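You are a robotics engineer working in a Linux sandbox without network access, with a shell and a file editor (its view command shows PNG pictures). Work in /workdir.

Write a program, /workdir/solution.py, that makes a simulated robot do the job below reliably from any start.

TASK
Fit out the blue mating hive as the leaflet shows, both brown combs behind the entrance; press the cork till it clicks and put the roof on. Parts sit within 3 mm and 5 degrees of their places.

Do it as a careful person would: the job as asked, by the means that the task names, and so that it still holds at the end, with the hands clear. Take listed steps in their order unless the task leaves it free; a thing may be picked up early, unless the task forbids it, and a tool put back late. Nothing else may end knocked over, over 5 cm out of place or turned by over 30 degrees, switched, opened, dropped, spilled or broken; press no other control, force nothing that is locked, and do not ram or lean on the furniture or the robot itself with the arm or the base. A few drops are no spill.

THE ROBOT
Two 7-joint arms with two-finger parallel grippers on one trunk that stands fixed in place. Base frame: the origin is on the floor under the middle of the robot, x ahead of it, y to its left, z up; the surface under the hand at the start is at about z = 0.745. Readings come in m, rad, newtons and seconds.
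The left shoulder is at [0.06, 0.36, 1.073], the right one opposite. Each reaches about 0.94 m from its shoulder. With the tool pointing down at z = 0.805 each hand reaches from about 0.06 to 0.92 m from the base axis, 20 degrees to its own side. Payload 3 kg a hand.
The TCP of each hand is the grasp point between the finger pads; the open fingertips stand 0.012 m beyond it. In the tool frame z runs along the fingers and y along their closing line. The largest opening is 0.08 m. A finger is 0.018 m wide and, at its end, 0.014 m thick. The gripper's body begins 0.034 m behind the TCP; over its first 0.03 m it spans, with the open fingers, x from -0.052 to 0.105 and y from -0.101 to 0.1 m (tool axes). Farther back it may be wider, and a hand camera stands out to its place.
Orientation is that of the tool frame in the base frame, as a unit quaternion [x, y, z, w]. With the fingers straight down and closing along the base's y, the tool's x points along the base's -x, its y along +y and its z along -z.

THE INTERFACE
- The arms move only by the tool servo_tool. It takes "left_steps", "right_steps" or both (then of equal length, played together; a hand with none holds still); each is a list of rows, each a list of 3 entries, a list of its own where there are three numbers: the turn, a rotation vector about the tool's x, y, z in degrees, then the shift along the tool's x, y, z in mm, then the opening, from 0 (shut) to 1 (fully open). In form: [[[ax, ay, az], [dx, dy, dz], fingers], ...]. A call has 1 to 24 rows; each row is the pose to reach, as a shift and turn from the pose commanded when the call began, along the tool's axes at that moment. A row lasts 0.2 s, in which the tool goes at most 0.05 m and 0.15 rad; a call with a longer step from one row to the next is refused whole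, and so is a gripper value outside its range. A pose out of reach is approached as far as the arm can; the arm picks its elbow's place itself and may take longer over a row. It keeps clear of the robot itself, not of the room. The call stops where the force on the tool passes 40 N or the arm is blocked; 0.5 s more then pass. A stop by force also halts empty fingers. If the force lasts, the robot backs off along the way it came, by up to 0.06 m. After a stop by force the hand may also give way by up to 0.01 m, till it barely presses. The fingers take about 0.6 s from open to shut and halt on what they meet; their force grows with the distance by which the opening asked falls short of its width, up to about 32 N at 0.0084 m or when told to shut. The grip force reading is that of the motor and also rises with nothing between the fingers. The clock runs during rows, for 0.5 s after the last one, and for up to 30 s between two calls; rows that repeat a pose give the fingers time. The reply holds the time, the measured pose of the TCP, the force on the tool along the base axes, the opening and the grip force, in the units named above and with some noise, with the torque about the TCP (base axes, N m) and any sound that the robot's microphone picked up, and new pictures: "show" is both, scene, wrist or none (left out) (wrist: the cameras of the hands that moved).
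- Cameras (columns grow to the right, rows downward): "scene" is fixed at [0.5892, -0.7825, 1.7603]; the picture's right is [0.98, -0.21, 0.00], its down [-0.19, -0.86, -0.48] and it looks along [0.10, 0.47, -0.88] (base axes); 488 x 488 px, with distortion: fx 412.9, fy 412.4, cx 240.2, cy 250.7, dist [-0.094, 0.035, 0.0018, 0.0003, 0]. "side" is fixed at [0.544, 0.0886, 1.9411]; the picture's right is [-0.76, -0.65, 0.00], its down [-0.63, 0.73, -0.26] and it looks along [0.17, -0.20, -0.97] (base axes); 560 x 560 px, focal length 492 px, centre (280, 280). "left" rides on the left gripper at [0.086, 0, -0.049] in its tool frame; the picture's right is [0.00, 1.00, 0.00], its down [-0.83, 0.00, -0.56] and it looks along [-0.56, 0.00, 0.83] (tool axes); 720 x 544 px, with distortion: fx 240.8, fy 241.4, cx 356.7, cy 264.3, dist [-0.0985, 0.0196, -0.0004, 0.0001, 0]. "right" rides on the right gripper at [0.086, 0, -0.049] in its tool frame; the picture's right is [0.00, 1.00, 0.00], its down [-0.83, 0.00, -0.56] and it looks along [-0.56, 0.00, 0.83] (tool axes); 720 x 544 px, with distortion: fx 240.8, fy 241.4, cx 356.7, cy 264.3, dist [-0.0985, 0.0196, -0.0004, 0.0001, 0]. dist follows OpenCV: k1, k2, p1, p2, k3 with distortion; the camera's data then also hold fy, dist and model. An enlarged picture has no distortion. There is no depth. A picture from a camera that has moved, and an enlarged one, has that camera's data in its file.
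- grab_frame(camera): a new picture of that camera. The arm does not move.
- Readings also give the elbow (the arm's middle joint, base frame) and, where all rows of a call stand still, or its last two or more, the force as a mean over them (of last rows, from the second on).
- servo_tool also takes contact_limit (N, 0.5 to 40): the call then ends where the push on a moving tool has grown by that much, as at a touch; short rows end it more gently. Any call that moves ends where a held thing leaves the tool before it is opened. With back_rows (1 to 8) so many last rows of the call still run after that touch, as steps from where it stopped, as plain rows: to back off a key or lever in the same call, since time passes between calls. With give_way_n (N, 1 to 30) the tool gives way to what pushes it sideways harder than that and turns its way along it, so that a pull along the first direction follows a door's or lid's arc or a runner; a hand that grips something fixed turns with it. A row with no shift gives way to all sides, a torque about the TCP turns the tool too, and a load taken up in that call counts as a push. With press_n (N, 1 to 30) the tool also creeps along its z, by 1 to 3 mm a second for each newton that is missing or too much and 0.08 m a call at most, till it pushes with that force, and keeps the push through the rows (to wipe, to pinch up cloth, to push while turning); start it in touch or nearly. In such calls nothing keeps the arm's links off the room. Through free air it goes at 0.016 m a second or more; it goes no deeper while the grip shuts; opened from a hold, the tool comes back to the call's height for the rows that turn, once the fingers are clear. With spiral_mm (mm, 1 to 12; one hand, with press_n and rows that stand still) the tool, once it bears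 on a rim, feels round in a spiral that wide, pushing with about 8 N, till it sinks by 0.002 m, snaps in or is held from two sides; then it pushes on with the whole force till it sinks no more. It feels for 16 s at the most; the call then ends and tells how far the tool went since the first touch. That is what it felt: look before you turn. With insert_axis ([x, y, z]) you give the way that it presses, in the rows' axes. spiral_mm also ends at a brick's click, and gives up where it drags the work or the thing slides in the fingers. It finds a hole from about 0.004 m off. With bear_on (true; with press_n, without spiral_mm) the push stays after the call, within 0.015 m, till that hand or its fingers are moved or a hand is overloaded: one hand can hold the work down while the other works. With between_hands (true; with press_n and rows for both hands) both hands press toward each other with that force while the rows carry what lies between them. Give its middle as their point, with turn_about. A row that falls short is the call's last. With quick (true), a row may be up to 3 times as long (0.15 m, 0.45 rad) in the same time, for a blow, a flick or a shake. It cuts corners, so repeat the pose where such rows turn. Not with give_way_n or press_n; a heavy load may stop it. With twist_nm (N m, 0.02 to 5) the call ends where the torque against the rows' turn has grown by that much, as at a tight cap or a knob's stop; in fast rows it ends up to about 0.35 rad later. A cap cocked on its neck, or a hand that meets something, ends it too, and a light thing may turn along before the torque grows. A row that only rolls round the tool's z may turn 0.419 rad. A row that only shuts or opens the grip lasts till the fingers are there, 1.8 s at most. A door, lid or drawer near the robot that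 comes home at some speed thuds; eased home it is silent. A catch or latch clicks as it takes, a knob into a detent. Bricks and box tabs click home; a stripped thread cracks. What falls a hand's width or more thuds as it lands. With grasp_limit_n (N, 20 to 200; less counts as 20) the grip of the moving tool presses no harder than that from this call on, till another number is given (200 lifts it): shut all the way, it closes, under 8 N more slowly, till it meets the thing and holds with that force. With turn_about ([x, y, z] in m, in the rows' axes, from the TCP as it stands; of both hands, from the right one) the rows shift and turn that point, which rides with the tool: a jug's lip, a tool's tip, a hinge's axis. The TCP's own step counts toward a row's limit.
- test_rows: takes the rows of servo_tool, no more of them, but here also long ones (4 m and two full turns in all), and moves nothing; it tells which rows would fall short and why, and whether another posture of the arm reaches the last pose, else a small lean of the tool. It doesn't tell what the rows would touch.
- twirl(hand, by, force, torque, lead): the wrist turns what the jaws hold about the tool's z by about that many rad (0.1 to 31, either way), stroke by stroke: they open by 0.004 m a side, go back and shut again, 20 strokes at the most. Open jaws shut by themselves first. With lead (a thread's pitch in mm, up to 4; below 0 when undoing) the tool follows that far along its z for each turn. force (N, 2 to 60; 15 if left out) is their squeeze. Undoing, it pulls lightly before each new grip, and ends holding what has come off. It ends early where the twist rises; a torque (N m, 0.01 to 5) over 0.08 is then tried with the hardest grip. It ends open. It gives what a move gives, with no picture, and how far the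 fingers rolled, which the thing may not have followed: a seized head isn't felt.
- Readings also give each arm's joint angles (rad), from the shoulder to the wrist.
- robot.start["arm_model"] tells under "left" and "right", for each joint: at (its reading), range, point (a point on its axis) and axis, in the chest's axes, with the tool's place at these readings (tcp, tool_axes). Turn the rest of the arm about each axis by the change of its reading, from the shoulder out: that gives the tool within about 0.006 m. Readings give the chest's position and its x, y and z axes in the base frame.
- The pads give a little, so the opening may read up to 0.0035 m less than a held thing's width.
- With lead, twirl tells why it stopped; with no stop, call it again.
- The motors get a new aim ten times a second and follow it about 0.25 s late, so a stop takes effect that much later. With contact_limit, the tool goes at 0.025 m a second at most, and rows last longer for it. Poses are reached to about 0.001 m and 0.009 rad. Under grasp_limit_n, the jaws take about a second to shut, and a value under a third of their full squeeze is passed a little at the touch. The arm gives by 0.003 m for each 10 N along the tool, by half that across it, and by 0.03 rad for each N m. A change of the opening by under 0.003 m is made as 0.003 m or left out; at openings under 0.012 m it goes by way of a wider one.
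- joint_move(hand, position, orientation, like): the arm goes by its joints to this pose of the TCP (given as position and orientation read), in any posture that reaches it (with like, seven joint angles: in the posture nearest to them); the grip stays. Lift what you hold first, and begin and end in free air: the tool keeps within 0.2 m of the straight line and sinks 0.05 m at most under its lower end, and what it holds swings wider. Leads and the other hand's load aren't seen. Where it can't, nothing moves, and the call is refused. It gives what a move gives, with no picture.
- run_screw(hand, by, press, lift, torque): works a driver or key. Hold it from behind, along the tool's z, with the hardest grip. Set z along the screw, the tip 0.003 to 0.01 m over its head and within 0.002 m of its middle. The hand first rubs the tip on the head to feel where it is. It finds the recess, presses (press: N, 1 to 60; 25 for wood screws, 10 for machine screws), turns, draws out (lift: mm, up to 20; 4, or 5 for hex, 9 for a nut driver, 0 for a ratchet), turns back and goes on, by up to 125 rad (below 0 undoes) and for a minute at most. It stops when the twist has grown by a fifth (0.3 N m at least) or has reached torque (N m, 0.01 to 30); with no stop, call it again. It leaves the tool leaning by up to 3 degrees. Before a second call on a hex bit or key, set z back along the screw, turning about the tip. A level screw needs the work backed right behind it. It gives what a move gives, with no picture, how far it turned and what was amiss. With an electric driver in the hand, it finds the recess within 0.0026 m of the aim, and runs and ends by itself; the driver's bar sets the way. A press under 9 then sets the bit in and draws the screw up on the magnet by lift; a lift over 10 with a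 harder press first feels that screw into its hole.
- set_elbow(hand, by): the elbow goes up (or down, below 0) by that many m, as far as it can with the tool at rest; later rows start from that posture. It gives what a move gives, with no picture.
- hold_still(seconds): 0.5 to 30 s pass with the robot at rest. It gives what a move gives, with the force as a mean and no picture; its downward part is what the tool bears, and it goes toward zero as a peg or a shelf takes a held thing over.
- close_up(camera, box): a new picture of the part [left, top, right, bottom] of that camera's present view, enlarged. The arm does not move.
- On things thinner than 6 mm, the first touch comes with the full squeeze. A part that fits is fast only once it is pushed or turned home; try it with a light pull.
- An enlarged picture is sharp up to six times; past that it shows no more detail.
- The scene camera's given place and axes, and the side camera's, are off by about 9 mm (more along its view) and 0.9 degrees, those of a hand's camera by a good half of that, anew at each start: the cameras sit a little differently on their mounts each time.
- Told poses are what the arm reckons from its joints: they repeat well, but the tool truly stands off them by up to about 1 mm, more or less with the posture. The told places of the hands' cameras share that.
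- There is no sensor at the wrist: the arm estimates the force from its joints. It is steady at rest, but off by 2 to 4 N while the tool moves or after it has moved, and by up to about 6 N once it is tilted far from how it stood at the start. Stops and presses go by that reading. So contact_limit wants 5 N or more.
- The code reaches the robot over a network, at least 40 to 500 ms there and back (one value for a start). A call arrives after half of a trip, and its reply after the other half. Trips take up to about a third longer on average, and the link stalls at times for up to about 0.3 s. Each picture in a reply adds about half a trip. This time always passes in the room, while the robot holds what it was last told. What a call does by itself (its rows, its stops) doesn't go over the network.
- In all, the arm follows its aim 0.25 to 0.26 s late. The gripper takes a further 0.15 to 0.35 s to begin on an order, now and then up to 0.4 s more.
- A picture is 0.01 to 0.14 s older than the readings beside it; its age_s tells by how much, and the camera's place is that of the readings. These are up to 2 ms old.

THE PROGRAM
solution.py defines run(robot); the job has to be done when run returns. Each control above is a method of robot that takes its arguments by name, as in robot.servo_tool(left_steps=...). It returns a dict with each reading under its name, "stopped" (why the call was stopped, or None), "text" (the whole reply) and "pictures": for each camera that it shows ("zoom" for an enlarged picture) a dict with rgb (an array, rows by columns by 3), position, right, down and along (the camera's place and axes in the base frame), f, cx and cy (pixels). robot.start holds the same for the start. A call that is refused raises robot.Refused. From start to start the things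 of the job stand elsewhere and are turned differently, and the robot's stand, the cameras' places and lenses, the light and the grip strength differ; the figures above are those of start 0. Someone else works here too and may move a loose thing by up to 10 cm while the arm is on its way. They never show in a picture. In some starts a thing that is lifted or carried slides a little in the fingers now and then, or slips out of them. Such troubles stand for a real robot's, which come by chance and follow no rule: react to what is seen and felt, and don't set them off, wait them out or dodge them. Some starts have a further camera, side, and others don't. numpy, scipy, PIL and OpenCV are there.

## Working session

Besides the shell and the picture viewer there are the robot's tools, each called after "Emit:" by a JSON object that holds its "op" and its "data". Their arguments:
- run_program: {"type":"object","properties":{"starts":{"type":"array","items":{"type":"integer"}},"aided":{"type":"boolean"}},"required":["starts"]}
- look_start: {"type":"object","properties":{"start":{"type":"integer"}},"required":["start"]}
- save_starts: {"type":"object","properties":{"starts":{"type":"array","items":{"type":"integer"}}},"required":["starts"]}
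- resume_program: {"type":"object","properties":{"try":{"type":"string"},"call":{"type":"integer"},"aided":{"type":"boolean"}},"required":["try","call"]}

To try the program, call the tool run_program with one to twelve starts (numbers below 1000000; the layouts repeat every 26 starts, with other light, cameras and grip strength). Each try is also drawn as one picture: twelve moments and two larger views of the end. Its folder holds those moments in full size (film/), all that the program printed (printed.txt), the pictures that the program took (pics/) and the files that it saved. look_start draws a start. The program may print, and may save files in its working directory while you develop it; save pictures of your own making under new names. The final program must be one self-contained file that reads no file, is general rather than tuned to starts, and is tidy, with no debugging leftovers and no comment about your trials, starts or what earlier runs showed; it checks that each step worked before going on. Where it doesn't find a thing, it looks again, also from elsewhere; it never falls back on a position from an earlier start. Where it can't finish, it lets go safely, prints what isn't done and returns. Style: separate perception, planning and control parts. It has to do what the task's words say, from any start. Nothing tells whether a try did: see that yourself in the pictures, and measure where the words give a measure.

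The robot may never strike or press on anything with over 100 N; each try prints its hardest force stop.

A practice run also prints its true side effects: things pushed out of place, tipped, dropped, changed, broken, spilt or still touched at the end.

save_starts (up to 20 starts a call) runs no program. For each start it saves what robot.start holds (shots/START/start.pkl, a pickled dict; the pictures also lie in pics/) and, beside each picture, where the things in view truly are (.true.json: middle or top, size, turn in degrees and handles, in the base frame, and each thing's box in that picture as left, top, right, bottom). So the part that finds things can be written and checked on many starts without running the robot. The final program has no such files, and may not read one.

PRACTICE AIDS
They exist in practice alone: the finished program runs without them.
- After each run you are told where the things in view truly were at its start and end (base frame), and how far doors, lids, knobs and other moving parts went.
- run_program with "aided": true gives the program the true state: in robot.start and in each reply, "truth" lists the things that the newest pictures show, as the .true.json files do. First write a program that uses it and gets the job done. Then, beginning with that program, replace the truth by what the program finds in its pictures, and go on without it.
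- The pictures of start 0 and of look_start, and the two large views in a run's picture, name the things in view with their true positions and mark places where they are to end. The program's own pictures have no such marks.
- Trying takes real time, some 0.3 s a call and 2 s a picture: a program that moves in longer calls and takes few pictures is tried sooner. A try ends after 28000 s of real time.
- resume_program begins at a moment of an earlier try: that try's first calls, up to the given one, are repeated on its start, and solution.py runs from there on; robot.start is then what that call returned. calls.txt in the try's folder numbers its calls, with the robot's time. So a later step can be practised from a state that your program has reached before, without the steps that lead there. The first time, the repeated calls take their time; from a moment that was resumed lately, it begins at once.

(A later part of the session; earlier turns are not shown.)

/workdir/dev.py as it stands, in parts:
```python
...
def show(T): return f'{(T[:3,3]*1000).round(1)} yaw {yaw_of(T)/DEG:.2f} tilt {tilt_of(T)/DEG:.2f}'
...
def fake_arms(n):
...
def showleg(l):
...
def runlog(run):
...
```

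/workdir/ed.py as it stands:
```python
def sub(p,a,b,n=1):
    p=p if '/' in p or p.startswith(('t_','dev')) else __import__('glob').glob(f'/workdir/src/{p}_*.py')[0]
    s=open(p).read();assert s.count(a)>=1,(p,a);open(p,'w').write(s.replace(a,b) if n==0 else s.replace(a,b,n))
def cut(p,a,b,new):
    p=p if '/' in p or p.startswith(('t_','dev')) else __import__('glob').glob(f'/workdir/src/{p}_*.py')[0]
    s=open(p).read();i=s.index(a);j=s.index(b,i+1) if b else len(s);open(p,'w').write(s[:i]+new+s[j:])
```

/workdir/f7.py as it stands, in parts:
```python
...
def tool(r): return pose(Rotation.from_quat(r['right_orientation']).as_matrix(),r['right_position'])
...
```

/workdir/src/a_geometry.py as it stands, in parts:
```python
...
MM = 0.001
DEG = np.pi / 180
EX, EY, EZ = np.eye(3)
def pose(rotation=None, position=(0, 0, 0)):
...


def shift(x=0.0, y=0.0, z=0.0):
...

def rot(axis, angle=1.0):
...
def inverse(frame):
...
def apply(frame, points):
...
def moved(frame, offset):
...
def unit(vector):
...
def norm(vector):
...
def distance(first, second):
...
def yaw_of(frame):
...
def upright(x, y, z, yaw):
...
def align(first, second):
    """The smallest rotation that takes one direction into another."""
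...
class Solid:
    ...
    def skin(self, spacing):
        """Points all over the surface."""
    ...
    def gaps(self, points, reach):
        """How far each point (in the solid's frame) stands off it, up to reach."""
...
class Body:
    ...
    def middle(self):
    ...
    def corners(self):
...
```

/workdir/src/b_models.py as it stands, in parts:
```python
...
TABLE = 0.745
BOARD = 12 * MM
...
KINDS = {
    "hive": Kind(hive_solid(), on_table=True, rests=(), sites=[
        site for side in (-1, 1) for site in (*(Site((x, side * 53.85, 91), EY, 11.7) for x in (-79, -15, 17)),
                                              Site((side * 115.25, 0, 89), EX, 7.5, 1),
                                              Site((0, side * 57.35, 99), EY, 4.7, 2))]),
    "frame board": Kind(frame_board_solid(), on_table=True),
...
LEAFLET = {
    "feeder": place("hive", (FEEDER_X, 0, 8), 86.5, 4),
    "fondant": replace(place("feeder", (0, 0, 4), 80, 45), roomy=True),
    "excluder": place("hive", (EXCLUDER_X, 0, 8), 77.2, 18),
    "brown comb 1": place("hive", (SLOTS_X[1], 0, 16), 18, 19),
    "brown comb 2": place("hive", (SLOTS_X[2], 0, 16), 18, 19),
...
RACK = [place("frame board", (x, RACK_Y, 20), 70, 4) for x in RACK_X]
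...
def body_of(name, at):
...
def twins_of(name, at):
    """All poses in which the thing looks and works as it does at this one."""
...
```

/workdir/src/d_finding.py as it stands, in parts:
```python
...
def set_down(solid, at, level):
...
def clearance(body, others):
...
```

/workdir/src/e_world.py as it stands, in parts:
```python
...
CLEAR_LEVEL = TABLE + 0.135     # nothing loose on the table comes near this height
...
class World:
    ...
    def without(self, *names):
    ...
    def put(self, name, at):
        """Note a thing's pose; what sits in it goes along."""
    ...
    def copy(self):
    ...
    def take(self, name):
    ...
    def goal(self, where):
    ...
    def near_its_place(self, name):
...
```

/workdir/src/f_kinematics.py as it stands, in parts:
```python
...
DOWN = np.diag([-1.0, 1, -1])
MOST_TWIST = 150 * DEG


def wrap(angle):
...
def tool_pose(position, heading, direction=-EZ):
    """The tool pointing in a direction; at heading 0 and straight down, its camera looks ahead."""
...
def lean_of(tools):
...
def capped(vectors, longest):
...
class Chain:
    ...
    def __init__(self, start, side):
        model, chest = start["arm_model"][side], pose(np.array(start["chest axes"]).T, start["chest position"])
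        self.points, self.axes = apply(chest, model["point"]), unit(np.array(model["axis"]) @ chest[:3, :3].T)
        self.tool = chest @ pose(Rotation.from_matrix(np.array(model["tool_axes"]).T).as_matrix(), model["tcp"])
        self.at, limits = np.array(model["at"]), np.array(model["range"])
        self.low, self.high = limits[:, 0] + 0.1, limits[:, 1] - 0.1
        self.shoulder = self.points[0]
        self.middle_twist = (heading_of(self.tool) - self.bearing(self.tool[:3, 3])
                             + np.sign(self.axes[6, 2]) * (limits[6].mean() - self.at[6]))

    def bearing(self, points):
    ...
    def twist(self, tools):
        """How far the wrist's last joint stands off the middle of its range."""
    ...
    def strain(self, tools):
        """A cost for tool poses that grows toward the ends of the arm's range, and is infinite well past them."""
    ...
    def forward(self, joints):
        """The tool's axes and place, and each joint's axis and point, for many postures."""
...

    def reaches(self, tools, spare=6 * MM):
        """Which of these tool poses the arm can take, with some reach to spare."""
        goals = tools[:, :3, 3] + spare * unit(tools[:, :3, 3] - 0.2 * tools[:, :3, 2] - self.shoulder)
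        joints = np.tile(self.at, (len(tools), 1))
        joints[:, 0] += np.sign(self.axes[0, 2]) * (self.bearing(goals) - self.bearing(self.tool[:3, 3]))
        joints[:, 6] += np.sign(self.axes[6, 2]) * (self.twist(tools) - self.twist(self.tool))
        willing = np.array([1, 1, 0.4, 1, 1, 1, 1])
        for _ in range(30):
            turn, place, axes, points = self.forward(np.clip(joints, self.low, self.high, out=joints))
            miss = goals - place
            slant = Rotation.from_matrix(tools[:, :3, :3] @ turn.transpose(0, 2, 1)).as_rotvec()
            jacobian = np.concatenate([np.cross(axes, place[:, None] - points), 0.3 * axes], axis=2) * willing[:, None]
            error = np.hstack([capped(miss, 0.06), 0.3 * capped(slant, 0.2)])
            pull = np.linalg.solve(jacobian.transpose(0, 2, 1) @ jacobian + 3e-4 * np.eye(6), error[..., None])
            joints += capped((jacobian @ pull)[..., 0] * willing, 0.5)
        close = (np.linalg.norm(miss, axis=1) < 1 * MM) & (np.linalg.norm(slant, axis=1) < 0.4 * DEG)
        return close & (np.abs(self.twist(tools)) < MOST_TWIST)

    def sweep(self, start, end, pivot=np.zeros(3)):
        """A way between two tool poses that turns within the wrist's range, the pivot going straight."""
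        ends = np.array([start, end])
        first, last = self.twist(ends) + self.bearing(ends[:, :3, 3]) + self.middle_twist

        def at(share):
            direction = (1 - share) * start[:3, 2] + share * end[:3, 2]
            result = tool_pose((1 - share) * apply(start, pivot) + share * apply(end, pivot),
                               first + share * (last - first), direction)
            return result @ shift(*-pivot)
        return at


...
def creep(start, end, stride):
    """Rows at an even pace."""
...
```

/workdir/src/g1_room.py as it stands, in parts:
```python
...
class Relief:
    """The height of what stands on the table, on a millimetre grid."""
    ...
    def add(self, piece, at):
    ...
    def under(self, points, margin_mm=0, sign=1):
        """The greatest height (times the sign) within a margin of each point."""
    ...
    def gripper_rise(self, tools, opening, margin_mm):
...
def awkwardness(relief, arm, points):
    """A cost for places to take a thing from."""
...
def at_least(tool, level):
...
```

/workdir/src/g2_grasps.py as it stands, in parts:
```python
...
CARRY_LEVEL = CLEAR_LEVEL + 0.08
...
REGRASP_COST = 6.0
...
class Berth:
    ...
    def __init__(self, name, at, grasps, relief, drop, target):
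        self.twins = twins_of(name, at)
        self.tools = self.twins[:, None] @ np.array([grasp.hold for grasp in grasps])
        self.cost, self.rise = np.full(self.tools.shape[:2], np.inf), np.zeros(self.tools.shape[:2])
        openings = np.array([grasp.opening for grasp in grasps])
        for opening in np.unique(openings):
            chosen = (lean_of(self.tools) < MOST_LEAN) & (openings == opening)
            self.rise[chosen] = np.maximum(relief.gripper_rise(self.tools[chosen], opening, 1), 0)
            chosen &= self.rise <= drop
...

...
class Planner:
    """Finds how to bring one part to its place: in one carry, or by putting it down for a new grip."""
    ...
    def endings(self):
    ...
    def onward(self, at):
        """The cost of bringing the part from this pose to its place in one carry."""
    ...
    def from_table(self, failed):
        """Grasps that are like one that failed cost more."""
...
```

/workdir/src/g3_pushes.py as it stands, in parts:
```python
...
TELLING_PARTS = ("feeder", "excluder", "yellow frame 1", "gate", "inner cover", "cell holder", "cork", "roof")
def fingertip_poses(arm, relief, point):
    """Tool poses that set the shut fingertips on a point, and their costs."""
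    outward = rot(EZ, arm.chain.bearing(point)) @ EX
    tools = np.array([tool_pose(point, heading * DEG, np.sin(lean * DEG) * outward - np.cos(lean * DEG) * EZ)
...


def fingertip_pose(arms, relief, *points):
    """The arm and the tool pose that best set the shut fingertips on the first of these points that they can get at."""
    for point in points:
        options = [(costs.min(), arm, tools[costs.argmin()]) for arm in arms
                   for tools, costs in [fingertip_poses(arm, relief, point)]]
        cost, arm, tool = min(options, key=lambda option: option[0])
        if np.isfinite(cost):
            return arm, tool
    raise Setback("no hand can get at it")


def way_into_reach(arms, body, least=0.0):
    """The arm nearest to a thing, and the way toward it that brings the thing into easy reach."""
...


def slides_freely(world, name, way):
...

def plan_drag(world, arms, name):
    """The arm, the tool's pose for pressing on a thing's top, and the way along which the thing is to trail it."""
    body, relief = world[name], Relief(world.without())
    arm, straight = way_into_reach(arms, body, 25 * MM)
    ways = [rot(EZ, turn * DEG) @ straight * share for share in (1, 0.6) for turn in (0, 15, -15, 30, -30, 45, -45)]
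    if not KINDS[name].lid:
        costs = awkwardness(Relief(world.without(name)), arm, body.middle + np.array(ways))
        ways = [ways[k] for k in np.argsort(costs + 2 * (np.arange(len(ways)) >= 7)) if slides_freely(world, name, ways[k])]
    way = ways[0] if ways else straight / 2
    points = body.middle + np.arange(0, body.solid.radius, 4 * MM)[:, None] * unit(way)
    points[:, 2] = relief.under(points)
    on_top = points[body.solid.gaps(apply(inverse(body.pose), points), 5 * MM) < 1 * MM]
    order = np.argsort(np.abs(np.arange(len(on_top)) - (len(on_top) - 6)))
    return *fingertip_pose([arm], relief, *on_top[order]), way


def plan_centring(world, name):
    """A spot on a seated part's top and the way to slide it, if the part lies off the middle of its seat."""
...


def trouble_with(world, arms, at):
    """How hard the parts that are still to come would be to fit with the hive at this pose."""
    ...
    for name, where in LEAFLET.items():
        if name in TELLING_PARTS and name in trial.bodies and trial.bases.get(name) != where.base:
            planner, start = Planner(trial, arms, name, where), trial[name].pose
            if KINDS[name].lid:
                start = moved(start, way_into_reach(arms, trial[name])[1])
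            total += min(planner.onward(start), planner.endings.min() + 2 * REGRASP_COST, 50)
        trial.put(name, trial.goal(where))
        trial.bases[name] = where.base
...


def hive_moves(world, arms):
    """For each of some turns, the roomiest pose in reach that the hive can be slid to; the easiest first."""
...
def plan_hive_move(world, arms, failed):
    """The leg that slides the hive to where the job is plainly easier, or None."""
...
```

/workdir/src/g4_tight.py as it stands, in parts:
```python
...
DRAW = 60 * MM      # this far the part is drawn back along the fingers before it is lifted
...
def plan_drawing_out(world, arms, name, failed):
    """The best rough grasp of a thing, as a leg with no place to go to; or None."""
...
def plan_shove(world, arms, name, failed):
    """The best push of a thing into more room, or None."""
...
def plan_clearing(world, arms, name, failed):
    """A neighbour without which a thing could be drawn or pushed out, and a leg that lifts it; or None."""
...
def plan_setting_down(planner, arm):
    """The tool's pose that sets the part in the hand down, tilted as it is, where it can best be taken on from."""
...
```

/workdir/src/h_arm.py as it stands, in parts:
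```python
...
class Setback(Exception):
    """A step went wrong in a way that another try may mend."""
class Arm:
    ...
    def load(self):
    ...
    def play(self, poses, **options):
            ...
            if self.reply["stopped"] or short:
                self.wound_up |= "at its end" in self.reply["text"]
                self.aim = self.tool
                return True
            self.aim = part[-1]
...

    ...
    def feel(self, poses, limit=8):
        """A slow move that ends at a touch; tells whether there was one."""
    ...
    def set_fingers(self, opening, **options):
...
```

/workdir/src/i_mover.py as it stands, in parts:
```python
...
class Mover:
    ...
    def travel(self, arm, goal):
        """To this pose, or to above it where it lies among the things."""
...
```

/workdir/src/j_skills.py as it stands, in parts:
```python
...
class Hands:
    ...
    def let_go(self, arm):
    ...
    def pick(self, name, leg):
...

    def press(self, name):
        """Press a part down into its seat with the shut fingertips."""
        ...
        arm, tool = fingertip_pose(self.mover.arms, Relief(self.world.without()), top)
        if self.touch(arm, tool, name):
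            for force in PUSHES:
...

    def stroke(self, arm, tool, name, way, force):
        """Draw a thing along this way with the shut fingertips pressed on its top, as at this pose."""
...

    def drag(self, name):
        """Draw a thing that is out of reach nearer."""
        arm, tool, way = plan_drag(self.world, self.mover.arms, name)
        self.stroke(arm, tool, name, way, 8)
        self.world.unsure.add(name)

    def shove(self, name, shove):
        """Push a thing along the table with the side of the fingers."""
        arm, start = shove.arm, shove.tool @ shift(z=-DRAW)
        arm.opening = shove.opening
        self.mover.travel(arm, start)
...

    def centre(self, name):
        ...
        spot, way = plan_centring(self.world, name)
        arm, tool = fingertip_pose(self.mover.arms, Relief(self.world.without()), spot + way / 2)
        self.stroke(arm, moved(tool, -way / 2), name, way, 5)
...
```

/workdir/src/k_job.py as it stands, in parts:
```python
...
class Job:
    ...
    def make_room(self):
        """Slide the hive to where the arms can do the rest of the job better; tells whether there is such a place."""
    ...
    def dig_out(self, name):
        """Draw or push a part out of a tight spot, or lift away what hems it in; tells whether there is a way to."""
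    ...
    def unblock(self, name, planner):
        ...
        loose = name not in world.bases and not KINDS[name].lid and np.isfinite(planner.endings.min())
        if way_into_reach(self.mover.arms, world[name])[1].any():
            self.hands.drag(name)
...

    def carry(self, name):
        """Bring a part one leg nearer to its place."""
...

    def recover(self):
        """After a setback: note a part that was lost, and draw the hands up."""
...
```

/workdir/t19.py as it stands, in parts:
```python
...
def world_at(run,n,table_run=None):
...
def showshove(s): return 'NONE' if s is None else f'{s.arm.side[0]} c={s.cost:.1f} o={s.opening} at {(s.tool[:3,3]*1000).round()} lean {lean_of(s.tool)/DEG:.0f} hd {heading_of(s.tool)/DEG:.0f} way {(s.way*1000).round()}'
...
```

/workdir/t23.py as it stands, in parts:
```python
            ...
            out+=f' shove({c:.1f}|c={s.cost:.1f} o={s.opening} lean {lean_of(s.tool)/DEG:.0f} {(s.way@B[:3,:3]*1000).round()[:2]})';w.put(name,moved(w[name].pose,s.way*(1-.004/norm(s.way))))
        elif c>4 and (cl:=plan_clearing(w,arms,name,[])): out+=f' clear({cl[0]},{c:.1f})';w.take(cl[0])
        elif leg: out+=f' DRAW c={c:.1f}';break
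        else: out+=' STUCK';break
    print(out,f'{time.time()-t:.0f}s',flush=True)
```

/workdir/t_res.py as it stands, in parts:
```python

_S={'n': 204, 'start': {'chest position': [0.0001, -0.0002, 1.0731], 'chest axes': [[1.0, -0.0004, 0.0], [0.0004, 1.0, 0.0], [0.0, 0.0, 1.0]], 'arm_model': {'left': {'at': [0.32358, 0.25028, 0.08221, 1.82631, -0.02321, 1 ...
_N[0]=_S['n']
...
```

View /workdir/runs/029_start0/film.png

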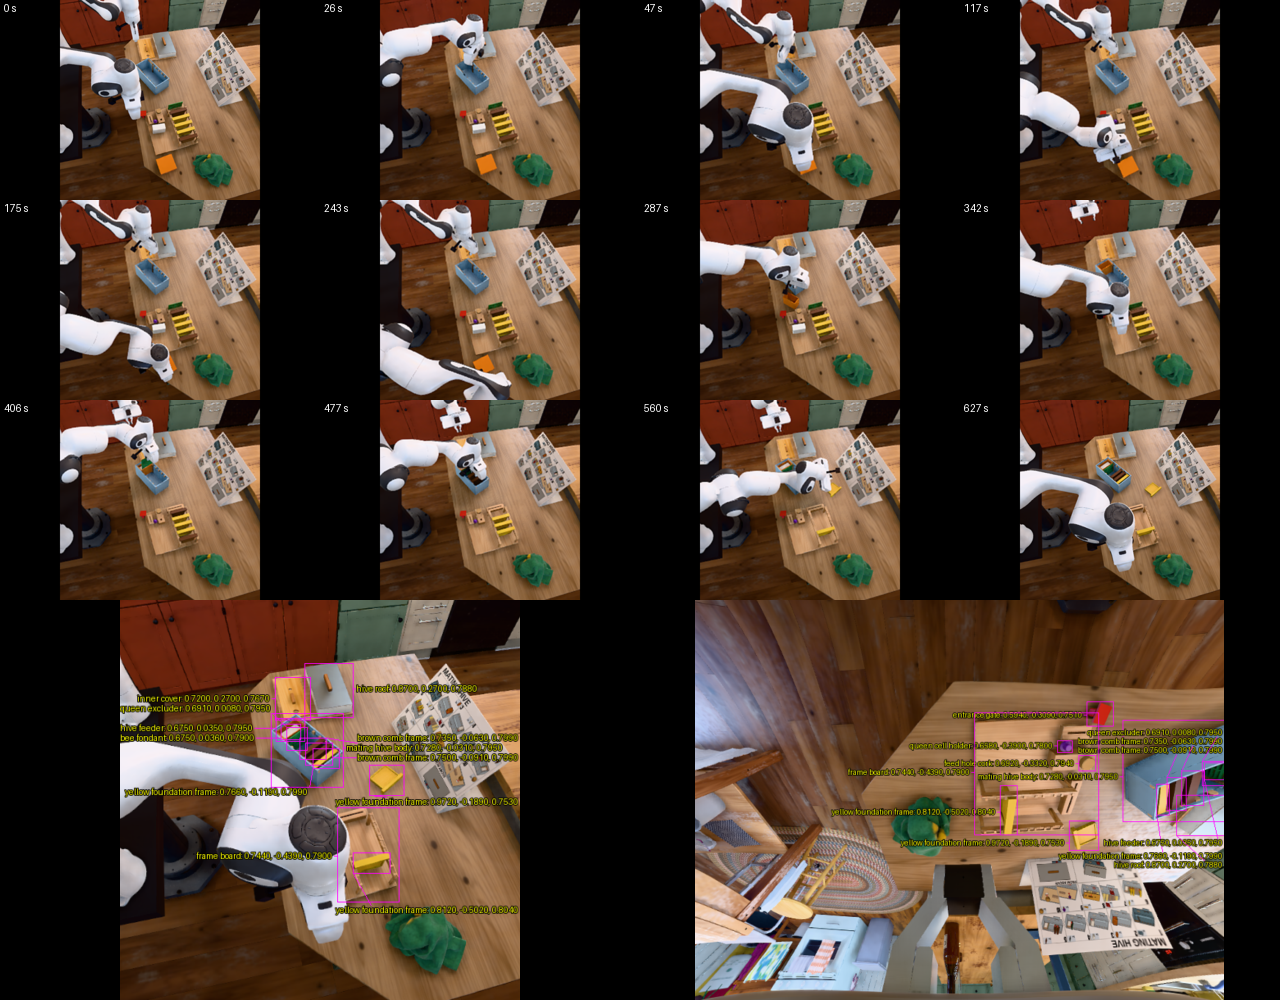

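```bash
cd /workdir && python3 - <<'E'
from ed import *
cut('f','    def reaches(self, tools, spare=6 * MM):','    def sweep(','''    def postures(self, tools, spare):
        """Joint angles for these tool poses, pushed out by the spare; and which of the poses they meet."""
        goals = tools[:, :3, 3] + spare * unit(tools[:, :3, 3] - 0.2 * tools[:, :3, 2] - self.shoulder)
        joints = np.tile(self.at, (len(tools), 1))
        joints[:, 0] += np.sign(self.axes[0, 2]) * (self.bearing(goals) - self.bearing(self.tool[:3, 3]))
        joints[:, 6] += np.sign(self.axes[6, 2]) * (self.twist(tools) - self.twist(self.tool))
        willing = np.array([1, 1, 0.4, 1, 1, 1, 1])
        for _ in range(30):
            turn, place, axes, points = self.forward(np.clip(joints, self.low, self.high, out=joints))
            miss = goals - place
            slant = Rotation.from_matrix(tools[:, :3, :3] @ turn.transpose(0, 2, 1)).as_rotvec()
            jacobian = np.concatenate([np.cross(axes, place[:, None] - points), 0.3 * axes], axis=2) * willing[:, None]
            error = np.hstack([capped(miss, 0.06), 0.3 * capped(slant, 0.2)])
            pull = np.linalg.solve(jacobian.transpose(0, 2, 1) @ jacobian + 3e-4 * np.eye(6), error[..., None])
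            joints += capped((jacobian @ pull)[..., 0] * willing, 0.5)
        return joints, (np.linalg.norm(miss, axis=1) < 1 * MM) & (np.linalg.norm(slant, axis=1) < 0.4 * DEG)

    def forearm(self, joints):
        """The middles of some balls that hold the forearm's lower end, with its bulge to one side of the wrist."""
        _, _, axes, points = self.forward(joints)
        return np.stack([points[:, 5] + aside * axes[:, 5] - back * axes[:, 4]
                         for aside, back in ((0, 0), (0.075, 0), (0.06, 0.08), (0.04, 0.16), (0, 0.22))], axis=1)

    def reaches(self, tools, relief=None, spare=6 * MM):
        """Which of these tool poses the arm can take, with some reach to spare and its forearm clear of the relief."""
        joints, met = self.postures(tools, spare)
        if relief:
            balls = self.forearm(joints)
            met &= (balls[..., 2] - relief.under(balls, 45) > FOREARM).all(1)
        return met & (np.abs(self.twist(tools)) < MOST_TWIST)

''')
sub('f','MOST_TWIST = 150 * DEG\n','MOST_TWIST = 150 * DEG\nFOREARM = 60 * MM   # its radius\n')
E
cat > t25.py <<'E'
from dev import *
def gap(balls,w):
    return min((np.linalg.norm(apply(b.pose,b.solid.skin(4*MM))[:,None]-balls,axis=2).min(),b.name) for b in w.without())
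for d in sorted(glob.glob('runs/0[12]*')):
    if not os.path.exists(d+'/joints.pkl') or not os.path.exists(d+'/log.pkl'): continue
    run=os.path.basename(d);st=int(run.split('start')[1])
    if not os.path.exists(f'shots/{st}'): continue
    try: V,_=runlog(run)
    except Exception as e: continue
    arms=fake_arms(st);J=pickle.load(open(d+'/joints.pkl','rb'));out=[];last=None
    for j in J:
        for a,(p,q,jo,el,wd) in zip(arms,j[3]):
            T=pose(Rotation.from_quat(q).as_matrix(),p)
            if p[2]>0.88 or lean_of(T)<15*DEG or (last is not None and distance(T,last)<.004): continue
            last=T;ks=[k for k in V if k<=j[0]]
            if not ks: continue
            w=V[max(ks)].world;b=a.chain.forearm(np.array([jo]))[0];j2,ok=a.chain.postures(T[None],.006);b2=a.chain.forearm(j2)[0];R=Relief(w.without())
            out.append((gap(b,w),j[0],lean_of(T)/DEG,(b2-b)[1]*1000,(b[:,2]-R.under(b,45)).min(),(b2[:,2]-R.under(b2,45)).min(),b[:,2].min()-TABLE))
    for o in sorted(out,key=lambda o:min(o[4:6]))[:4]: print(run,o[1],f'lean {o[2]:.0f} gap {o[0][0]*1000:.0f} {o[0][1]} ikdiff {o[3].round()} relief true {o[4]*1000:.0f} ik {o[5]*1000:.0f} table {o[6]*1000:.0f}')
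E
python3 t25.py
```

```text
019_start8 309 lean 34 gap 1 inner cover ikdiff [32. 18.  3.] relief true -20 ik -31 table 94
019_start8 408 lean 30 gap 38 roof board ikdiff [43. 67. 17.] relief true -6 ik 20 table 50
019_start8 406 lean 30 gap 14 roof ikdiff [39. 53. 15.] relief true -4 ik -2 table 70
019_start8 405 lean 30 gap 22 roof ikdiff [39. 52. 15.] relief true 3 ik 5 table 78
026_start0 400 lean 20 gap 26 roof ikdiff [34. 40.  8.] relief true 17 ik 4 table 92
026_start0 403 lean 20 gap 21 roof ikdiff [38. 49.  9.] relief true 17 ik 4 table 73
026_start0 402 lean 20 gap 24 roof ikdiff [36. 45.  8.] relief true 24 ik 11 table 80
026_start0 399 lean 20 gap 33 roof ikdiff [34. 40.  7.] relief true 27 ik 13 table 102
026_start7 278 lean 30 gap 8 roof ikdiff [25. 17.  8.] relief true 8 ik -9 table 63
026_start7 277 lean 30 gap 15 roof ikdiff [25. 18.  8.] relief true 14 ik -3 table 70
026_start7 281 lean 30 gap 11 roof board ikdiff [37. 33. 12.] relief true 7 ik 3 table 18
026_start7 280 lean 30 gap 24 roof board ikdiff [32. 26. 11.] relief true 24 ik 21 table 35
028_start7 302 lean 38 gap 7 hive ikdiff [-2. -0. -3.] relief true -37 ik -42 table 65
028_start7 311 lean 41 gap 5 brown comb 1 ikdiff [-44. -10. -27.] relief true -25 ik -34 table 76
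028_start7 300 lean 35 gap 3 hive ikdiff [-4. -1. -3.] relief true -10 ik -16 table 92
028_start7 299 lean 35 gap 3 hive ikdiff [-4.  0. -4.] relief true -3 ik -10 table 99
029_start0 224 lean 49 gap 53 hive ikdiff [10. 45. 14.] relief true 48 ik 61 table 148
029_start0 244 lean 41 gap 51 hive ikdiff [12. 28.  9.] relief true 50 ik 59 table 150
029_start0 240 lean 42 gap 53 hive ikdiff [12. 29. 10.] relief true 53 ik 62 table 153
029_start0 228 lean 41 gap 55 hive ikdiff [12. 27.  8.] relief true 54 ik 63 table 155
```

```bash
cd /workdir && python3 - <<'E'
from dev import *
for s in (0,7):
  for a in fake_arms(s): print(a.side,a.chain.points[4:].round(3).tolist(),a.chain.axes.round(2).tolist(),a.chain.at)
a=fake_arms(7)[0];J=pickle.load(open('runs/028_start7/joints.pkl','rb'))
for j in J:
    if j[0]==302: print(j[3][0]);print(a.chain.forearm(np.array([j[3][0][2]])),a.chain.forward(np.array([j[3][0][2]]))[1])
E
```

```text
left [[0.553, 0.153, 1.245], [0.553, 0.153, 1.245], [0.633, 0.118, 1.138]] [[0.0, 0.0, -1.0], [0.32, 0.95, 0.0], [-0.23, 0.08, -0.97], [0.39, 0.92, -0.02], [-0.8, 0.35, 0.48], [0.4, 0.92, 0.0], [0.0, -0.0, 1.0]] [ 0.324  0.25   0.082  1.826 -0.023  1.066  0.414]
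right [[0.469, -0.376, 1.245], [0.469, -0.376, 1.245], [0.557, -0.38, 1.138]] [[0.0, 0.0, 1.0], [0.06, 1.0, 0.0], [-0.11, 0.01, 0.99], [0.04, 1.0, -0.0], [0.82, -0.03, -0.57], [0.04, 1.0, 0.0], [-0.0, 0.0, -1.0]] [-0.055 -0.112  0.016  2.289  0.002  0.965 -0.04 ]
left [[0.577, 0.153, 1.245], [0.577, 0.153, 1.245], [0.658, 0.12, 1.138]] [[0.0, 0.0, -1.0], [0.33, 0.95, 0.0], [-0.3, 0.1, -0.95], [0.38, 0.93, -0.02], [-0.82, 0.34, 0.46], [0.39, 0.92, 0.0], [-0.0, -0.0, 1.0]] [ 0.332  0.319  0.056  1.727 -0.022  1.097  0.397]
right [[0.428, -0.38, 1.306], [0.428, -0.38, 1.306], [0.516, -0.385, 1.198]] [[0.0, 0.0, 1.0], [0.05, 1.0, 0.0], [-0.29, 0.01, 0.96], [0.05, 1.0, 0.0], [0.9, -0.05, -0.44], [0.05, 1.0, -0.0], [-0.0, -0.0, -1.0]] [-0.045 -0.294 -0.009  2.317 -0.004  1.121 -0.053]
([0.7255, -0.0026, 0.7661], [0.776, 0.542, 0.316, -0.063], [0.499, 1.096, 0.175, 1.208, -1.018, 0.997, -0.7], [0.333, 0.1949, 1.1449], 0.0226)
[[[ 0.602 -0.017  0.954]
  [ 0.663 -0.002  0.995]
  [ 0.696 -0.044  0.934]
  [ 0.726 -0.088  0.871]
  [ 0.727 -0.126  0.81 ]]] [[ 0.725 -0.003  0.766]]
```

View /workdir/start0/pics/000_side.png

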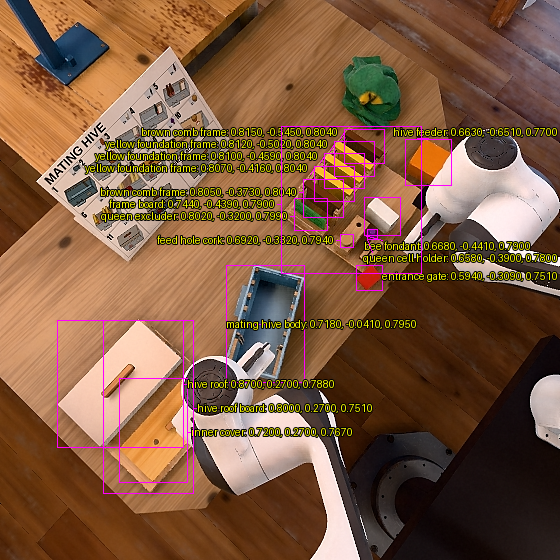

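```bash
cd /workdir && python3 - <<'E'
from ed import *
cut('f','    def forearm(self, joints):','    def reaches(','''    def forearm(self, joints):
        """The middles of some balls that hold the forearm's lower end, which bulges toward the other arm."""
        _, _, axes, points = self.forward(joints)
        inward = axes[:, 5] * -np.sign(self.shoulder[1] * self.axes[5, 1])
        upward = axes[:, 4] * np.sign(self.axes[4] @ (self.points[3] - self.points[5]))
        return np.stack([points[:, 5] + aside * inward + back * upward
                         for aside, back in ((0, 0), (0.075, 0), (0.06, 0.08), (0.04, 0.16), (0, 0.22))], axis=1)

''')
E
python3 t25.py; grep -n "reaches(" src/*.py
```

```text
019_start8 286 lean 29 gap 83 hive ikdiff [ 0. 22.  2.] relief true 77 ik 73 table 162
019_start8 289 lean 29 gap 85 hive ikdiff [ 0. 22.  2.] relief true 79 ik 75 table 165
019_start8 288 lean 29 gap 88 hive ikdiff [-0. 22.  2.] relief true 82 ik 79 table 168
019_start8 268 lean 37 gap 122 hive ikdiff [-1. 20. -7.] relief true 117 ik 125 table 144
026_start0 33 lean 45 gap 183 fondant ikdiff [ 5. -0. -2.] relief true 189 ik 186 table 189
026_start0 31 lean 45 gap 195 fondant ikdiff [ 5.  0. -3.] relief true 209 ik 206 table 209
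026_start0 418 lean 15 gap 215 roof ikdiff [-8. 11. -4.] relief true 217 ik 213 table 272
026_start0 283 lean 34 gap 210 gate ikdiff [ 25. -16.   5.] relief true 217 ik 214 table 217
026_start7 53 lean 15 gap 179 hive ikdiff [23. 20.  7.] relief true 175 ik 180 table 275
026_start7 135 lean 15 gap 192 yellow frame 1 ikdiff [ 9. -0.  1.] relief true 186 ik 187 table 276
026_start7 221 lean 31 gap 183 hive ikdiff [63. 13. 19.] relief true 232 ik 188 table 232
026_start7 271 lean 20 gap 191 inner cover ikdiff [15. 20.  4.] relief true 191 ik 195 table 292
028_start7 260 lean 24 gap 163 cork ikdiff [36.  9. 13.] relief true 165 ik 156 table 193
028_start7 302 lean 38 gap 154 hive ikdiff [ 2. -9. -6.] relief true 168 ik 162 table 168
028_start7 261 lean 24 gap 188 frame board ikdiff [46.  5. 18.] relief true 184 ik 183 table 195
028_start7 262 lean 24 gap 192 frame board ikdiff [48.  3. 18.] relief true 186 ik 185 table 196
029_start0 224 lean 49 gap 53 hive ikdiff [10. 45. 14.] relief true 48 ik 61 table 148
029_start0 244 lean 41 gap 51 hive ikdiff [12. 28.  9.] relief true 50 ik 59 table 150
029_start0 240 lean 42 gap 53 hive ikdiff [12. 29. 10.] relief true 53 ik 62 table 153
029_start0 228 lean 41 gap 55 hive ikdiff [12. 27.  8.] relief true 54 ik 63 table 155
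src/f_kinematics.py:95:    def reaches(self, tools, relief=None, spare=6 * MM):
src/g1_room.py:137:    return next(iter(tools[ranked[arm.chain.reaches(tools[ranked])]]), None) if len(ranked) else None
src/g1_room.py:157:    costs = np.where(arm.chain.reaches(tools) & own_side & (tools[:, 0, 3] > 0.45), costs, np.inf)
src/g2_grasps.py:77:            cost[chosen] += np.where(chain.reaches(np.concatenate([low, high])).reshape(2, -1).all(0), 0, np.inf)
src/g3_pushes.py:18:    able = arm.chain.reaches(tools) & arm.chain.reaches(high) & (relief.gripper_rise(tools, 0, 1) < 3 * MM)
src/g4_tight.py:102:                and self.arm.chain.reaches(np.array([at_least(back, CARRY_LEVEL), tool, *onward])).all())
src/g4_tight.py:217:        if arm.chain.reaches(np.array([tool, at_least(tool, CARRY_LEVEL)])).all():
```

```bash
cd /workdir && python3 - <<'E'
from ed import *
sub('f','FOREARM = 60 * MM   # its radius\n','')
sub('f','        self.shoulder = self.points[0]\n','        self.shoulder = self.points[0]\n        self.girth = 70 * MM    # how far the middle of the forearm has to stay above things\n')
sub('f','relief.under(balls, 45) > FOREARM','relief.under(balls, 50) > self.girth')
sub('g2','''        self.twins = twins_of(name, at)
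''','''        self.twins, self.relief = twins_of(name, at), relief
''')
sub('g2','''            cost[chosen] += np.where(chain.reaches(np.concatenate([low, high])).reshape(2, -1).all(0), 0, np.inf)
''','''            able = chain.reaches(np.concatenate([low, high]), self.relief).reshape(2, -1).all(0)
            cost[chosen] += np.where(able, 0, np.inf)
''')
cut('g3','    outward = rot(EZ, arm.chain.bearing(point)) @ EX','    tips = ','''    slants = [(0, 0), (10, 0), *itertools.product((20, 30, 40, 48, 54), (0, -25, 25))]
    directions = [rot(EZ, arm.chain.bearing(point) + aside * DEG) @ rot(EY, -lean * DEG) @ -EZ for lean, aside in slants]
    tools = np.array([tool_pose(point, heading * DEG, direction)
                      for direction in directions for heading in range(0, 360, 15)])
''')
sub('g3','able = arm.chain.reaches(tools) & arm','able = arm.chain.reaches(tools, relief) & arm')
sub('g4','self.arm.chain.reaches(np.array([at_least(back, CARRY_LEVEL), tool, *onward])).all())','self.arm.chain.reaches(np.array([at_least(back, CARRY_LEVEL), tool, *onward]), self.relief).all())')
sub('g4','at_least(tool, CARRY_LEVEL)])).all():','at_least(tool, CARRY_LEVEL)]), planner.relief).all():')
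sub('h','''                self.wound_up |= "at its end" in self.reply["text"]
''','''                self.wound_up |= "at its end" in self.reply["text"]
                self.chain.girth += 20 * MM * ("forearm on something" in self.reply["text"])
''')
E
cat > t21.py <<'E'
from t19 import *
w,V=world_at('029',221);arms=fake_arms(0);n='yellow frame 2'
a,tool,way=plan_drag(w,arms,n);print(a.side,tool[:3,3],lean_of(tool)/DEG,tool[:3,2],way)
w.put(n,moved(w[n].pose,way));t=time.time();p=Planner(w,arms,n,LEAFLET[n]);print(showleg(p.from_table([])),time.time()-t)
E
python3 t21.py; cat t_drop.py
```

```text
def run(robot):
    arm=Arm(robot,'right')
    def tr(r=None):
        r=r or robot.grab_frame(camera='right')
        t=[t for t in r['truth'] if 'fondant' in t['name']]
        return (np.array(t[0]['centre']),t[0]['yaw'],t[0]['tilt']) if t else None
    c,yaw,_=tr(robot.start);home=np.array([0.66,-0.2,0.778])
    hd=(yaw+90+90)%180-90
    trials=[(d,h+0.37*k,[9],k%2,(k%3-1)*0.5) for h,d in ((20,7),(24,7),(28,7),(32,7),(36,7),(28,15),(36,15)) for k in range(8)]
    for depth,h,steps,ax,an in trials:
        hd2=hd+((yaw+90-hd+90)%180-90)
        g=tool_pose(c+EZ*(33+11.8-depth)*MM,hd2*DEG)
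        arm.opening=46*MM
        arm.move(line(arm.aim,at_least(arm.aim,g[2,3]+0.03))+line(at_least(arm.aim,g[2,3]+0.03),moved(g,EZ*0.03))+line(moved(g,EZ*0.03),g))
        arm.set_fingers(0,grasp_limit_n=20);w=arm.width
        top=tool_pose(home+EZ*(33+11.8-depth+h)*MM,hd*DEG)@pose(rot(np.eye(3)[ax],an*DEG));up=moved(g,EZ*0.1*(c[2]>0.785)+EZ*0.02)
        arm.move(line(g,up)+line(up,at_least(top,up[2,3]))+line(at_least(top,up[2,3]),top)+[top]*3)
        a=tr()
        for s in steps: arm.set_fingers(w+s*MM)
        robot.hold_still(seconds=0.5)
        b=tr()
        d=(b[0]-a[0])@rot(EZ,a[1]*DEG)*1000
        print('%d/%.0f:%.0f,%.0f'%(depth,-d[2],d[0],d[1]),end='  ',flush=True)
        c,yaw,t=b
        if t>10: breakTraceback (most recent call last):
  File "/workdir/t21.py", line 3, in <module>
    a,tool,way=plan_drag(w,arms,n);print(a.side,tool[:3,3],lean_of(tool)/DEG,tool[:3,2],way)
               ~~~~~~~~~^^^^^^^^^^
  File "/workdir/src/g3_pushes.py", line 61, in plan_drag
    return *fingertip_pose([arm], relief, *on_top[order]), way
            ~~~~~~~~~~~~~~^^^^^^^^^^^^^^^^^^^^^^^^^^^^^^^
  File "/workdir/src/g3_pushes.py", line 32, in fingertip_pose
    raise Setback("no hand can get at it")
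dev.Setback: no hand can get at it
```

```bash
cd /workdir && python3 - <<'E'
from ed import *
cut('g3','def fingertip_pose(arms','def way_into_reach','''def fingertip_pose(arms, relief, *points):
    """The arm and the pose that best set the shut fingertips on the first of these points that allows it; or None."""
    for point in points:
        options = [(costs.min(), arm, tools[costs.argmin()]) for arm in arms
                   for tools, costs in [fingertip_poses(arm, relief, point)]]
        cost, arm, tool = min(options, key=lambda option: option[0])
        if np.isfinite(cost):
            return arm, tool
    return None


''')
cut('g3','def plan_drag(','def plan_centring','''def plan_drag(world, arms, name):
    """The arm, its pose for pressing on a thing's top, and the way along which the thing is to trail it; or None."""
    body, relief = world[name], Relief(world.without())
    arm, straight = way_into_reach(arms, body, 25 * MM)
    ways = np.array([rot(EZ, turn * DEG) @ straight * share for share in (1, 0.6) for turn in range(-45, 46, 15)])
    costs = awkwardness(Relief(world.without(name)), arm, body.middle + ways) - 20 * ways @ unit(straight)
    way = straight if KINDS[name].lid else next(
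        (way for way in ways[np.argsort(costs)] if slides_freely(world, name, way)), straight / 2)
    points = body.middle + np.arange(0, body.solid.radius, 4 * MM)[:, None] * unit(way)
    points[:, 2] = relief.under(points)
    on_top = points[body.solid.gaps(apply(inverse(body.pose), points), 5 * MM) < 1 * MM]
    order = np.argsort(np.abs(np.arange(len(on_top)) - (len(on_top) - 6)))
    touch = fingertip_pose([arm], relief, *on_top[order][:11:2])
    return touch and (*touch, way)


''')
cut('g3','        if name in TELLING_PARTS and','        trial.put(name, trial.goal','''        telling = name in TELLING_PARTS or name not in trial.bases
        if telling and name in trial.bodies and trial.bases.get(name) != where.base:
            planner, start = Planner(trial, arms, name, where), trial[name].pose
            way = way_into_reach(arms, trial[name])[1]
            cost = planner.onward(moved(start, way) if KINDS[name].lid else start)
            if np.isinf(cost) and way.any() and not plan_drag(trial, arms, name):
                total += 50
            total += min(cost, planner.endings.min() + 2 * REGRASP_COST, 50)
''')
cut('j','    def press(self, name):','        if self.touch','''    def fingertips_on(self, point):
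        touch = fingertip_pose(self.mover.arms, Relief(self.world.without()), point)
        if touch is None:
            raise Setback("no hand can get at it")
        return touch

    def press(self, name):
        """Press a part down into its seat with the shut fingertips."""
        body = self.world[name]
        arm, tool = self.fingertips_on(np.r_[body.middle[:2], body.corners[:, 2].max()])
''')
sub('j','fingertip_pose(self.mover.arms, Relief(self.world.without()), spot + way / 2)','self.fingertips_on(spot + way / 2)')
cut('j','    def drag(self, name):','    def shove(','''    def drag(self, name):
        """Draw a thing nearer; tells whether a hand can get at it to do so."""
        plan = plan_drag(self.world, self.mover.arms, name)
        if plan:
            arm, tool, way = plan
            self.stroke(arm, tool, name, way, 8)
            self.world.unsure.add(name)
        return plan is not None

''')
cut('k','        if way_into_reach(self.mover.arms','    def carry(','''        far = way_into_reach(self.mover.arms, world[name])[1].any()
        if (far and self.hands.drag(name)) or (loose and self.dig_out(name)):
            return
        if world.near_its_place(name):
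            self.hands.press(name)
            world.unsure.add(name)
        elif not (self.make_room() or self.hands.drag(name)):
            world.unsure.add(name)
            raise Setback("no hand can get at it")

''')
E
cat > t21.py <<'E'
from t19 import *
w,V=world_at('029',221);arms=fake_arms(0);n='yellow frame 2';t=time.time()
print(plan_drag(w,arms,n),time.time()-t);print(plan_drawing_out(w,arms,n,[]),time.time()-t);print(showshove(plan_shove(w,arms,n,[])),time.time()-t)
print(show(w['hive'].pose),trouble_with(w,arms,w['hive'].pose),time.time()-t)
for at in hive_moves(w,arms): print(show(at),trouble_with(w,arms,at))
l=plan_hive_move(w,arms,[]);print(showleg(l),time.time()-t)
if l:
    w.put('hive',l.where.seat)
    a,tool,way=plan_drag(w,arms,n);print(a.side,tool[:3,3],lean_of(tool)/DEG,tool[:3,2],way)
    w.put(n,moved(w[n].pose,way));t=time.time();p=Planner(w,arms,n,LEAFLET[n]);print(showleg(p.from_table([])),time.time()-t)
E
python3 t21.py
```

```text
None 1.683868646621704
None 3.8321571350097656
NONE 3.901810884475708
[705.2 -46.9 745.4] yaw 115.44 tilt 0.22 90.38659203337639 10.872897148132324
[645. -60. 745.] yaw 95.44 tilt 0.00 86.90634355904253
[675. -60. 745.] yaw 115.44 tilt 0.00 88.87477309564439
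[660. -60. 745.] yaw 70.44 tilt 0.00 86.31442735306244
[690. -60. 745.] yaw 135.44 tilt 0.00 91.14344502242255
[690. -30. 745.] yaw -174.56 tilt 0.00 83.64295171866735
[705. -45. 745.] yaw 160.44 tilt 0.00 87.83597955359755
[690. -60. 745.] yaw 45.44 tilt 0.00 85.43015455616779
[705. -45. 745.] yaw 15.44 tilt 0.00 84.71170337867744
[705. -45. 745.] yaw -144.56 tilt 0.00 84.02347235825646
NONE 104.35851860046387
```

```bash
cd /workdir && cat > t21.py <<'E'
from t19 import *
w,V=world_at('029',221);arms=fake_arms(0);n='yellow frame 2';a=arms[1]
for hv in (w['hive'].pose,upright(.66,-.06,.745,70*DEG)):
  w.put('hive',hv);R=Relief(w.without())
  for p in (np.array([.95,-.19,.755]),np.array([.93,-.19,.755])):
    tools,c=fingertip_poses(a,R,p);j,met=a.chain.postures(tools,.006);b=a.chain.forearm(j);cl=(b[...,2]-R.under(b,50)).min(1)
    hi=tools.copy();hi[:,2,3]=CLEAR_LEVEL+.05;okh=a.chain.reaches(hi);gr=R.gripper_rise(tools,0,1);st=a.chain.strain(tools)
    ok=met&okh&(gr<.003)&np.isfinite(st);print(p,met.sum(),okh.sum(),(gr<.003).sum(),np.isfinite(st).sum(),ok.sum())
    for k in np.argsort(-cl+~ok)[:3]: print('   ',ok[k],lean_of(tools[k])/DEG,tools[k][:3,2],cl[k],b[k,:2].round(3).tolist())
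E
python3 t21.py
```

```text
[ 0.95  -0.19   0.755] 0 140 228 180 0
    False 0.0 [ 0.  0. -1.] 0.1383917884434286 [[0.756, -0.227, 0.984], [0.742, -0.154, 0.984]]
    False 0.0 [ 0.  0. -1.] 0.13839177790908752 [[0.756, -0.227, 0.984], [0.742, -0.154, 0.984]]
    False 0.0 [ 0.  0. -1.] 0.13839148412758406 [[0.756, -0.227, 0.984], [0.742, -0.154, 0.984]]
[ 0.93  -0.19   0.755] 62 185 163 211 3
    True 48.000000000000014 [ 0.729  0.143 -0.669] -0.004395494808693723 [[0.727, -0.224, 0.844], [0.71, -0.151, 0.841]]
    True 48.000000000000014 [ 0.729  0.143 -0.669] -0.0077714034009772615 [[0.725, -0.223, 0.842], [0.707, -0.15, 0.838]]
    True 48.0 [ 0.721 -0.179 -0.669] -0.015122183232729403 [[0.741, -0.237, 0.881], [0.703, -0.196, 0.83]]
[ 0.95  -0.19   0.755] 0 140 241 180 0
    False 53.999999999999986 [ 0.656  0.474 -0.588] 0.15585300776175726 [[0.748, -0.243, 0.901], [0.77, -0.217, 0.968]]
    False 48.000000000000014 [ 0.603  0.435 -0.669] 0.14537260774387717 [[0.753, -0.248, 0.921], [0.759, -0.195, 0.973]]
    False 48.000000000000014 [ 0.603  0.435 -0.669] 0.14176841311483668 [[0.752, -0.238, 0.921], [0.757, -0.177, 0.964]]
[ 0.93  -0.19   0.755] 62 185 194 211 5
    True 48.000000000000014 [ 0.729  0.143 -0.669] -0.0038331249852379123 [[0.727, -0.224, 0.844], [0.71, -0.151, 0.841]]
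    True 48.000000000000014 [ 0.729  0.143 -0.669] -0.007205755322058804 [[0.725, -0.223, 0.842], [0.707, -0.15, 0.838]]
    True 48.0 [ 0.721 -0.179 -0.669] -0.014628299146120516 [[0.741, -0.237, 0.881], [0.703, -0.196, 0.83]]
```

```bash
cd /workdir && python3 - <<'E'
from ed import *
cut('g3','        telling = name in TELLING_PARTS','        trial.put(name, trial.goal','''        if name in TELLING_PARTS and name in trial.bodies and trial.bases.get(name) != where.base:
            planner, start = Planner(trial, arms, name, where), trial[name].pose
            if KINDS[name].lid:
                start = moved(start, way_into_reach(arms, trial[name])[1])
            total += min(planner.onward(start), planner.endings.min() + 2 * REGRASP_COST, 50)
''')
E
cat > t26.py <<'E'
"""synthetic: a part dropped at random on the table"""
from t19 import *
from t12 import settle
name=sys.argv[1];w0,V=world_at('029',221);arms=fake_arms(0);B=w0['frame board'].pose;K=KINDS[name]
w0.bases.pop(name,None)
if name!='yellow frame 2': w0.put('yellow frame 2',w0.goal(RACK[2]));w0.bases['yellow frame 2']='frame board'
if name=='excluder':
    for n in list(LEAFLET)[3:6]: w0.take(n)
def sample(rng):
    while True:
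        up=rot(EY,-2.7*DEG)@EX if 'frame' in name else EX
        T=pose(rot(EZ,rng.uniform(0,7))@align(up,EZ),(rng.uniform(.6,.92),rng.uniform(-.5,.1),0))@shift(*-K.solid.centre)
        p=apply(inverse(B),apply(T,K.solid.centre));T=set_down(K.solid,T,TABLE+(BOARD if (abs(p[:2])<(.14,.135)).all() else 0)+.0001)
        if clearance(body_of(name,T),w0.without())>-.0003: return T
for seed in eval(sys.argv[2]):
    w=w0.copy();w.put(name,sample(np.random.default_rng(seed)))
    out=f'{seed} {(w[name].middle*1000).round()} {yaw_of(w[name].pose)/DEG:.0f}:';t=time.time()
    for rep in range(8):
        l=Planner(w,arms,name,LEAFLET[name]).from_table([])
        if l:
            out+=f' [{showleg(l)}]'
            if l.where.base=='hive':break
            w.put(name,w.goal(l.where));continue
        if way_into_reach(arms,w[name])[1].any() and (d:=plan_drag(w,arms,name)):
            out+=f' drag({(d[2]*1000).round()[:2]})';w.put(name,moved(w[name].pose,d[2]));continue
        leg=plan_drawing_out(w,arms,name,[]);c=leg.cost if leg else np.inf
        if c>4 and (s:=plan_shove(w,arms,name,[])):
            out+=f' shove({c:.1f}|c={s.cost:.1f} {(s.way*1000).round()[:2]})';w.put(name,moved(w[name].pose,s.way*(1-.004/norm(s.way))))
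        elif c>4 and (cl:=plan_clearing(w,arms,name,[])): out+=f' clear({cl[0]},{c:.1f})';w.take(cl[0])
        elif leg:
            out+=f' DRAW c={c:.1f} w={leg.grasp.width/MM:.0f}';a=leg.arm;a.held=body_of(name,inverse(leg.grasp.hold));a.grasp=leg.grasp;a.tool=leg.start@leg.grasp.hold;w.take(name)
            tool=plan_setting_down(Planner(w,arms,name,LEAFLET[name]),a);w.put(name,moved(tool@a.held.pose,-1.5*MM*EZ));a.held=None
        else: out+=' STUCK';break
    print(out,f'{time.time()-t:.0f}s',flush=True)
E
(OMP_NUM_THREADS=1 nohup python3 t26.py 'yellow frame 2' 'range(16)' > /tmp/t23/frame.txt 2>&1 &)
cat > t_flat.py <<'E'
_step1=Job.step
def _flat(self,name):
    if name==_todo[0]:
        leg=Planner(self.world,self.mover.arms,name,LEAFLET[name]).from_table([]);arm=leg.arm
        try:
            self.hands.pick(name,leg)
            at=set_down(arm.held.solid,pose(rot(EZ,_YAW*DEG)@rot(EY,35*DEG)@rot(EZ,0),(*_SPOT,0)),TABLE+4*MM)
            tools=[t@inverse(arm.held.pose) for t in twins_of(name,at)];tool=min(tools,key=lambda t:arm.chain.strain(t[None])[0])
            self.mover.travel(arm,tool);arm.feel(creep(arm.aim,tool,4*MM));self.world.put(name,arm.load.pose);self.world.unsure.add(name)
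            arm.set_fingers(0.06);self.hands.let_go(arm)
        except Setback as e: print(e);self.recover()
    return _step1(self,name)
Job.step=_flat;_YAW=40;_SPOT=(0.80,-0.225)
E
python3 mkres.py 026_start0 'yellow frame 2' 'yellow frame 2' t_flat.py
```

```text
2986 lines
resume 026_start0 call 204
```

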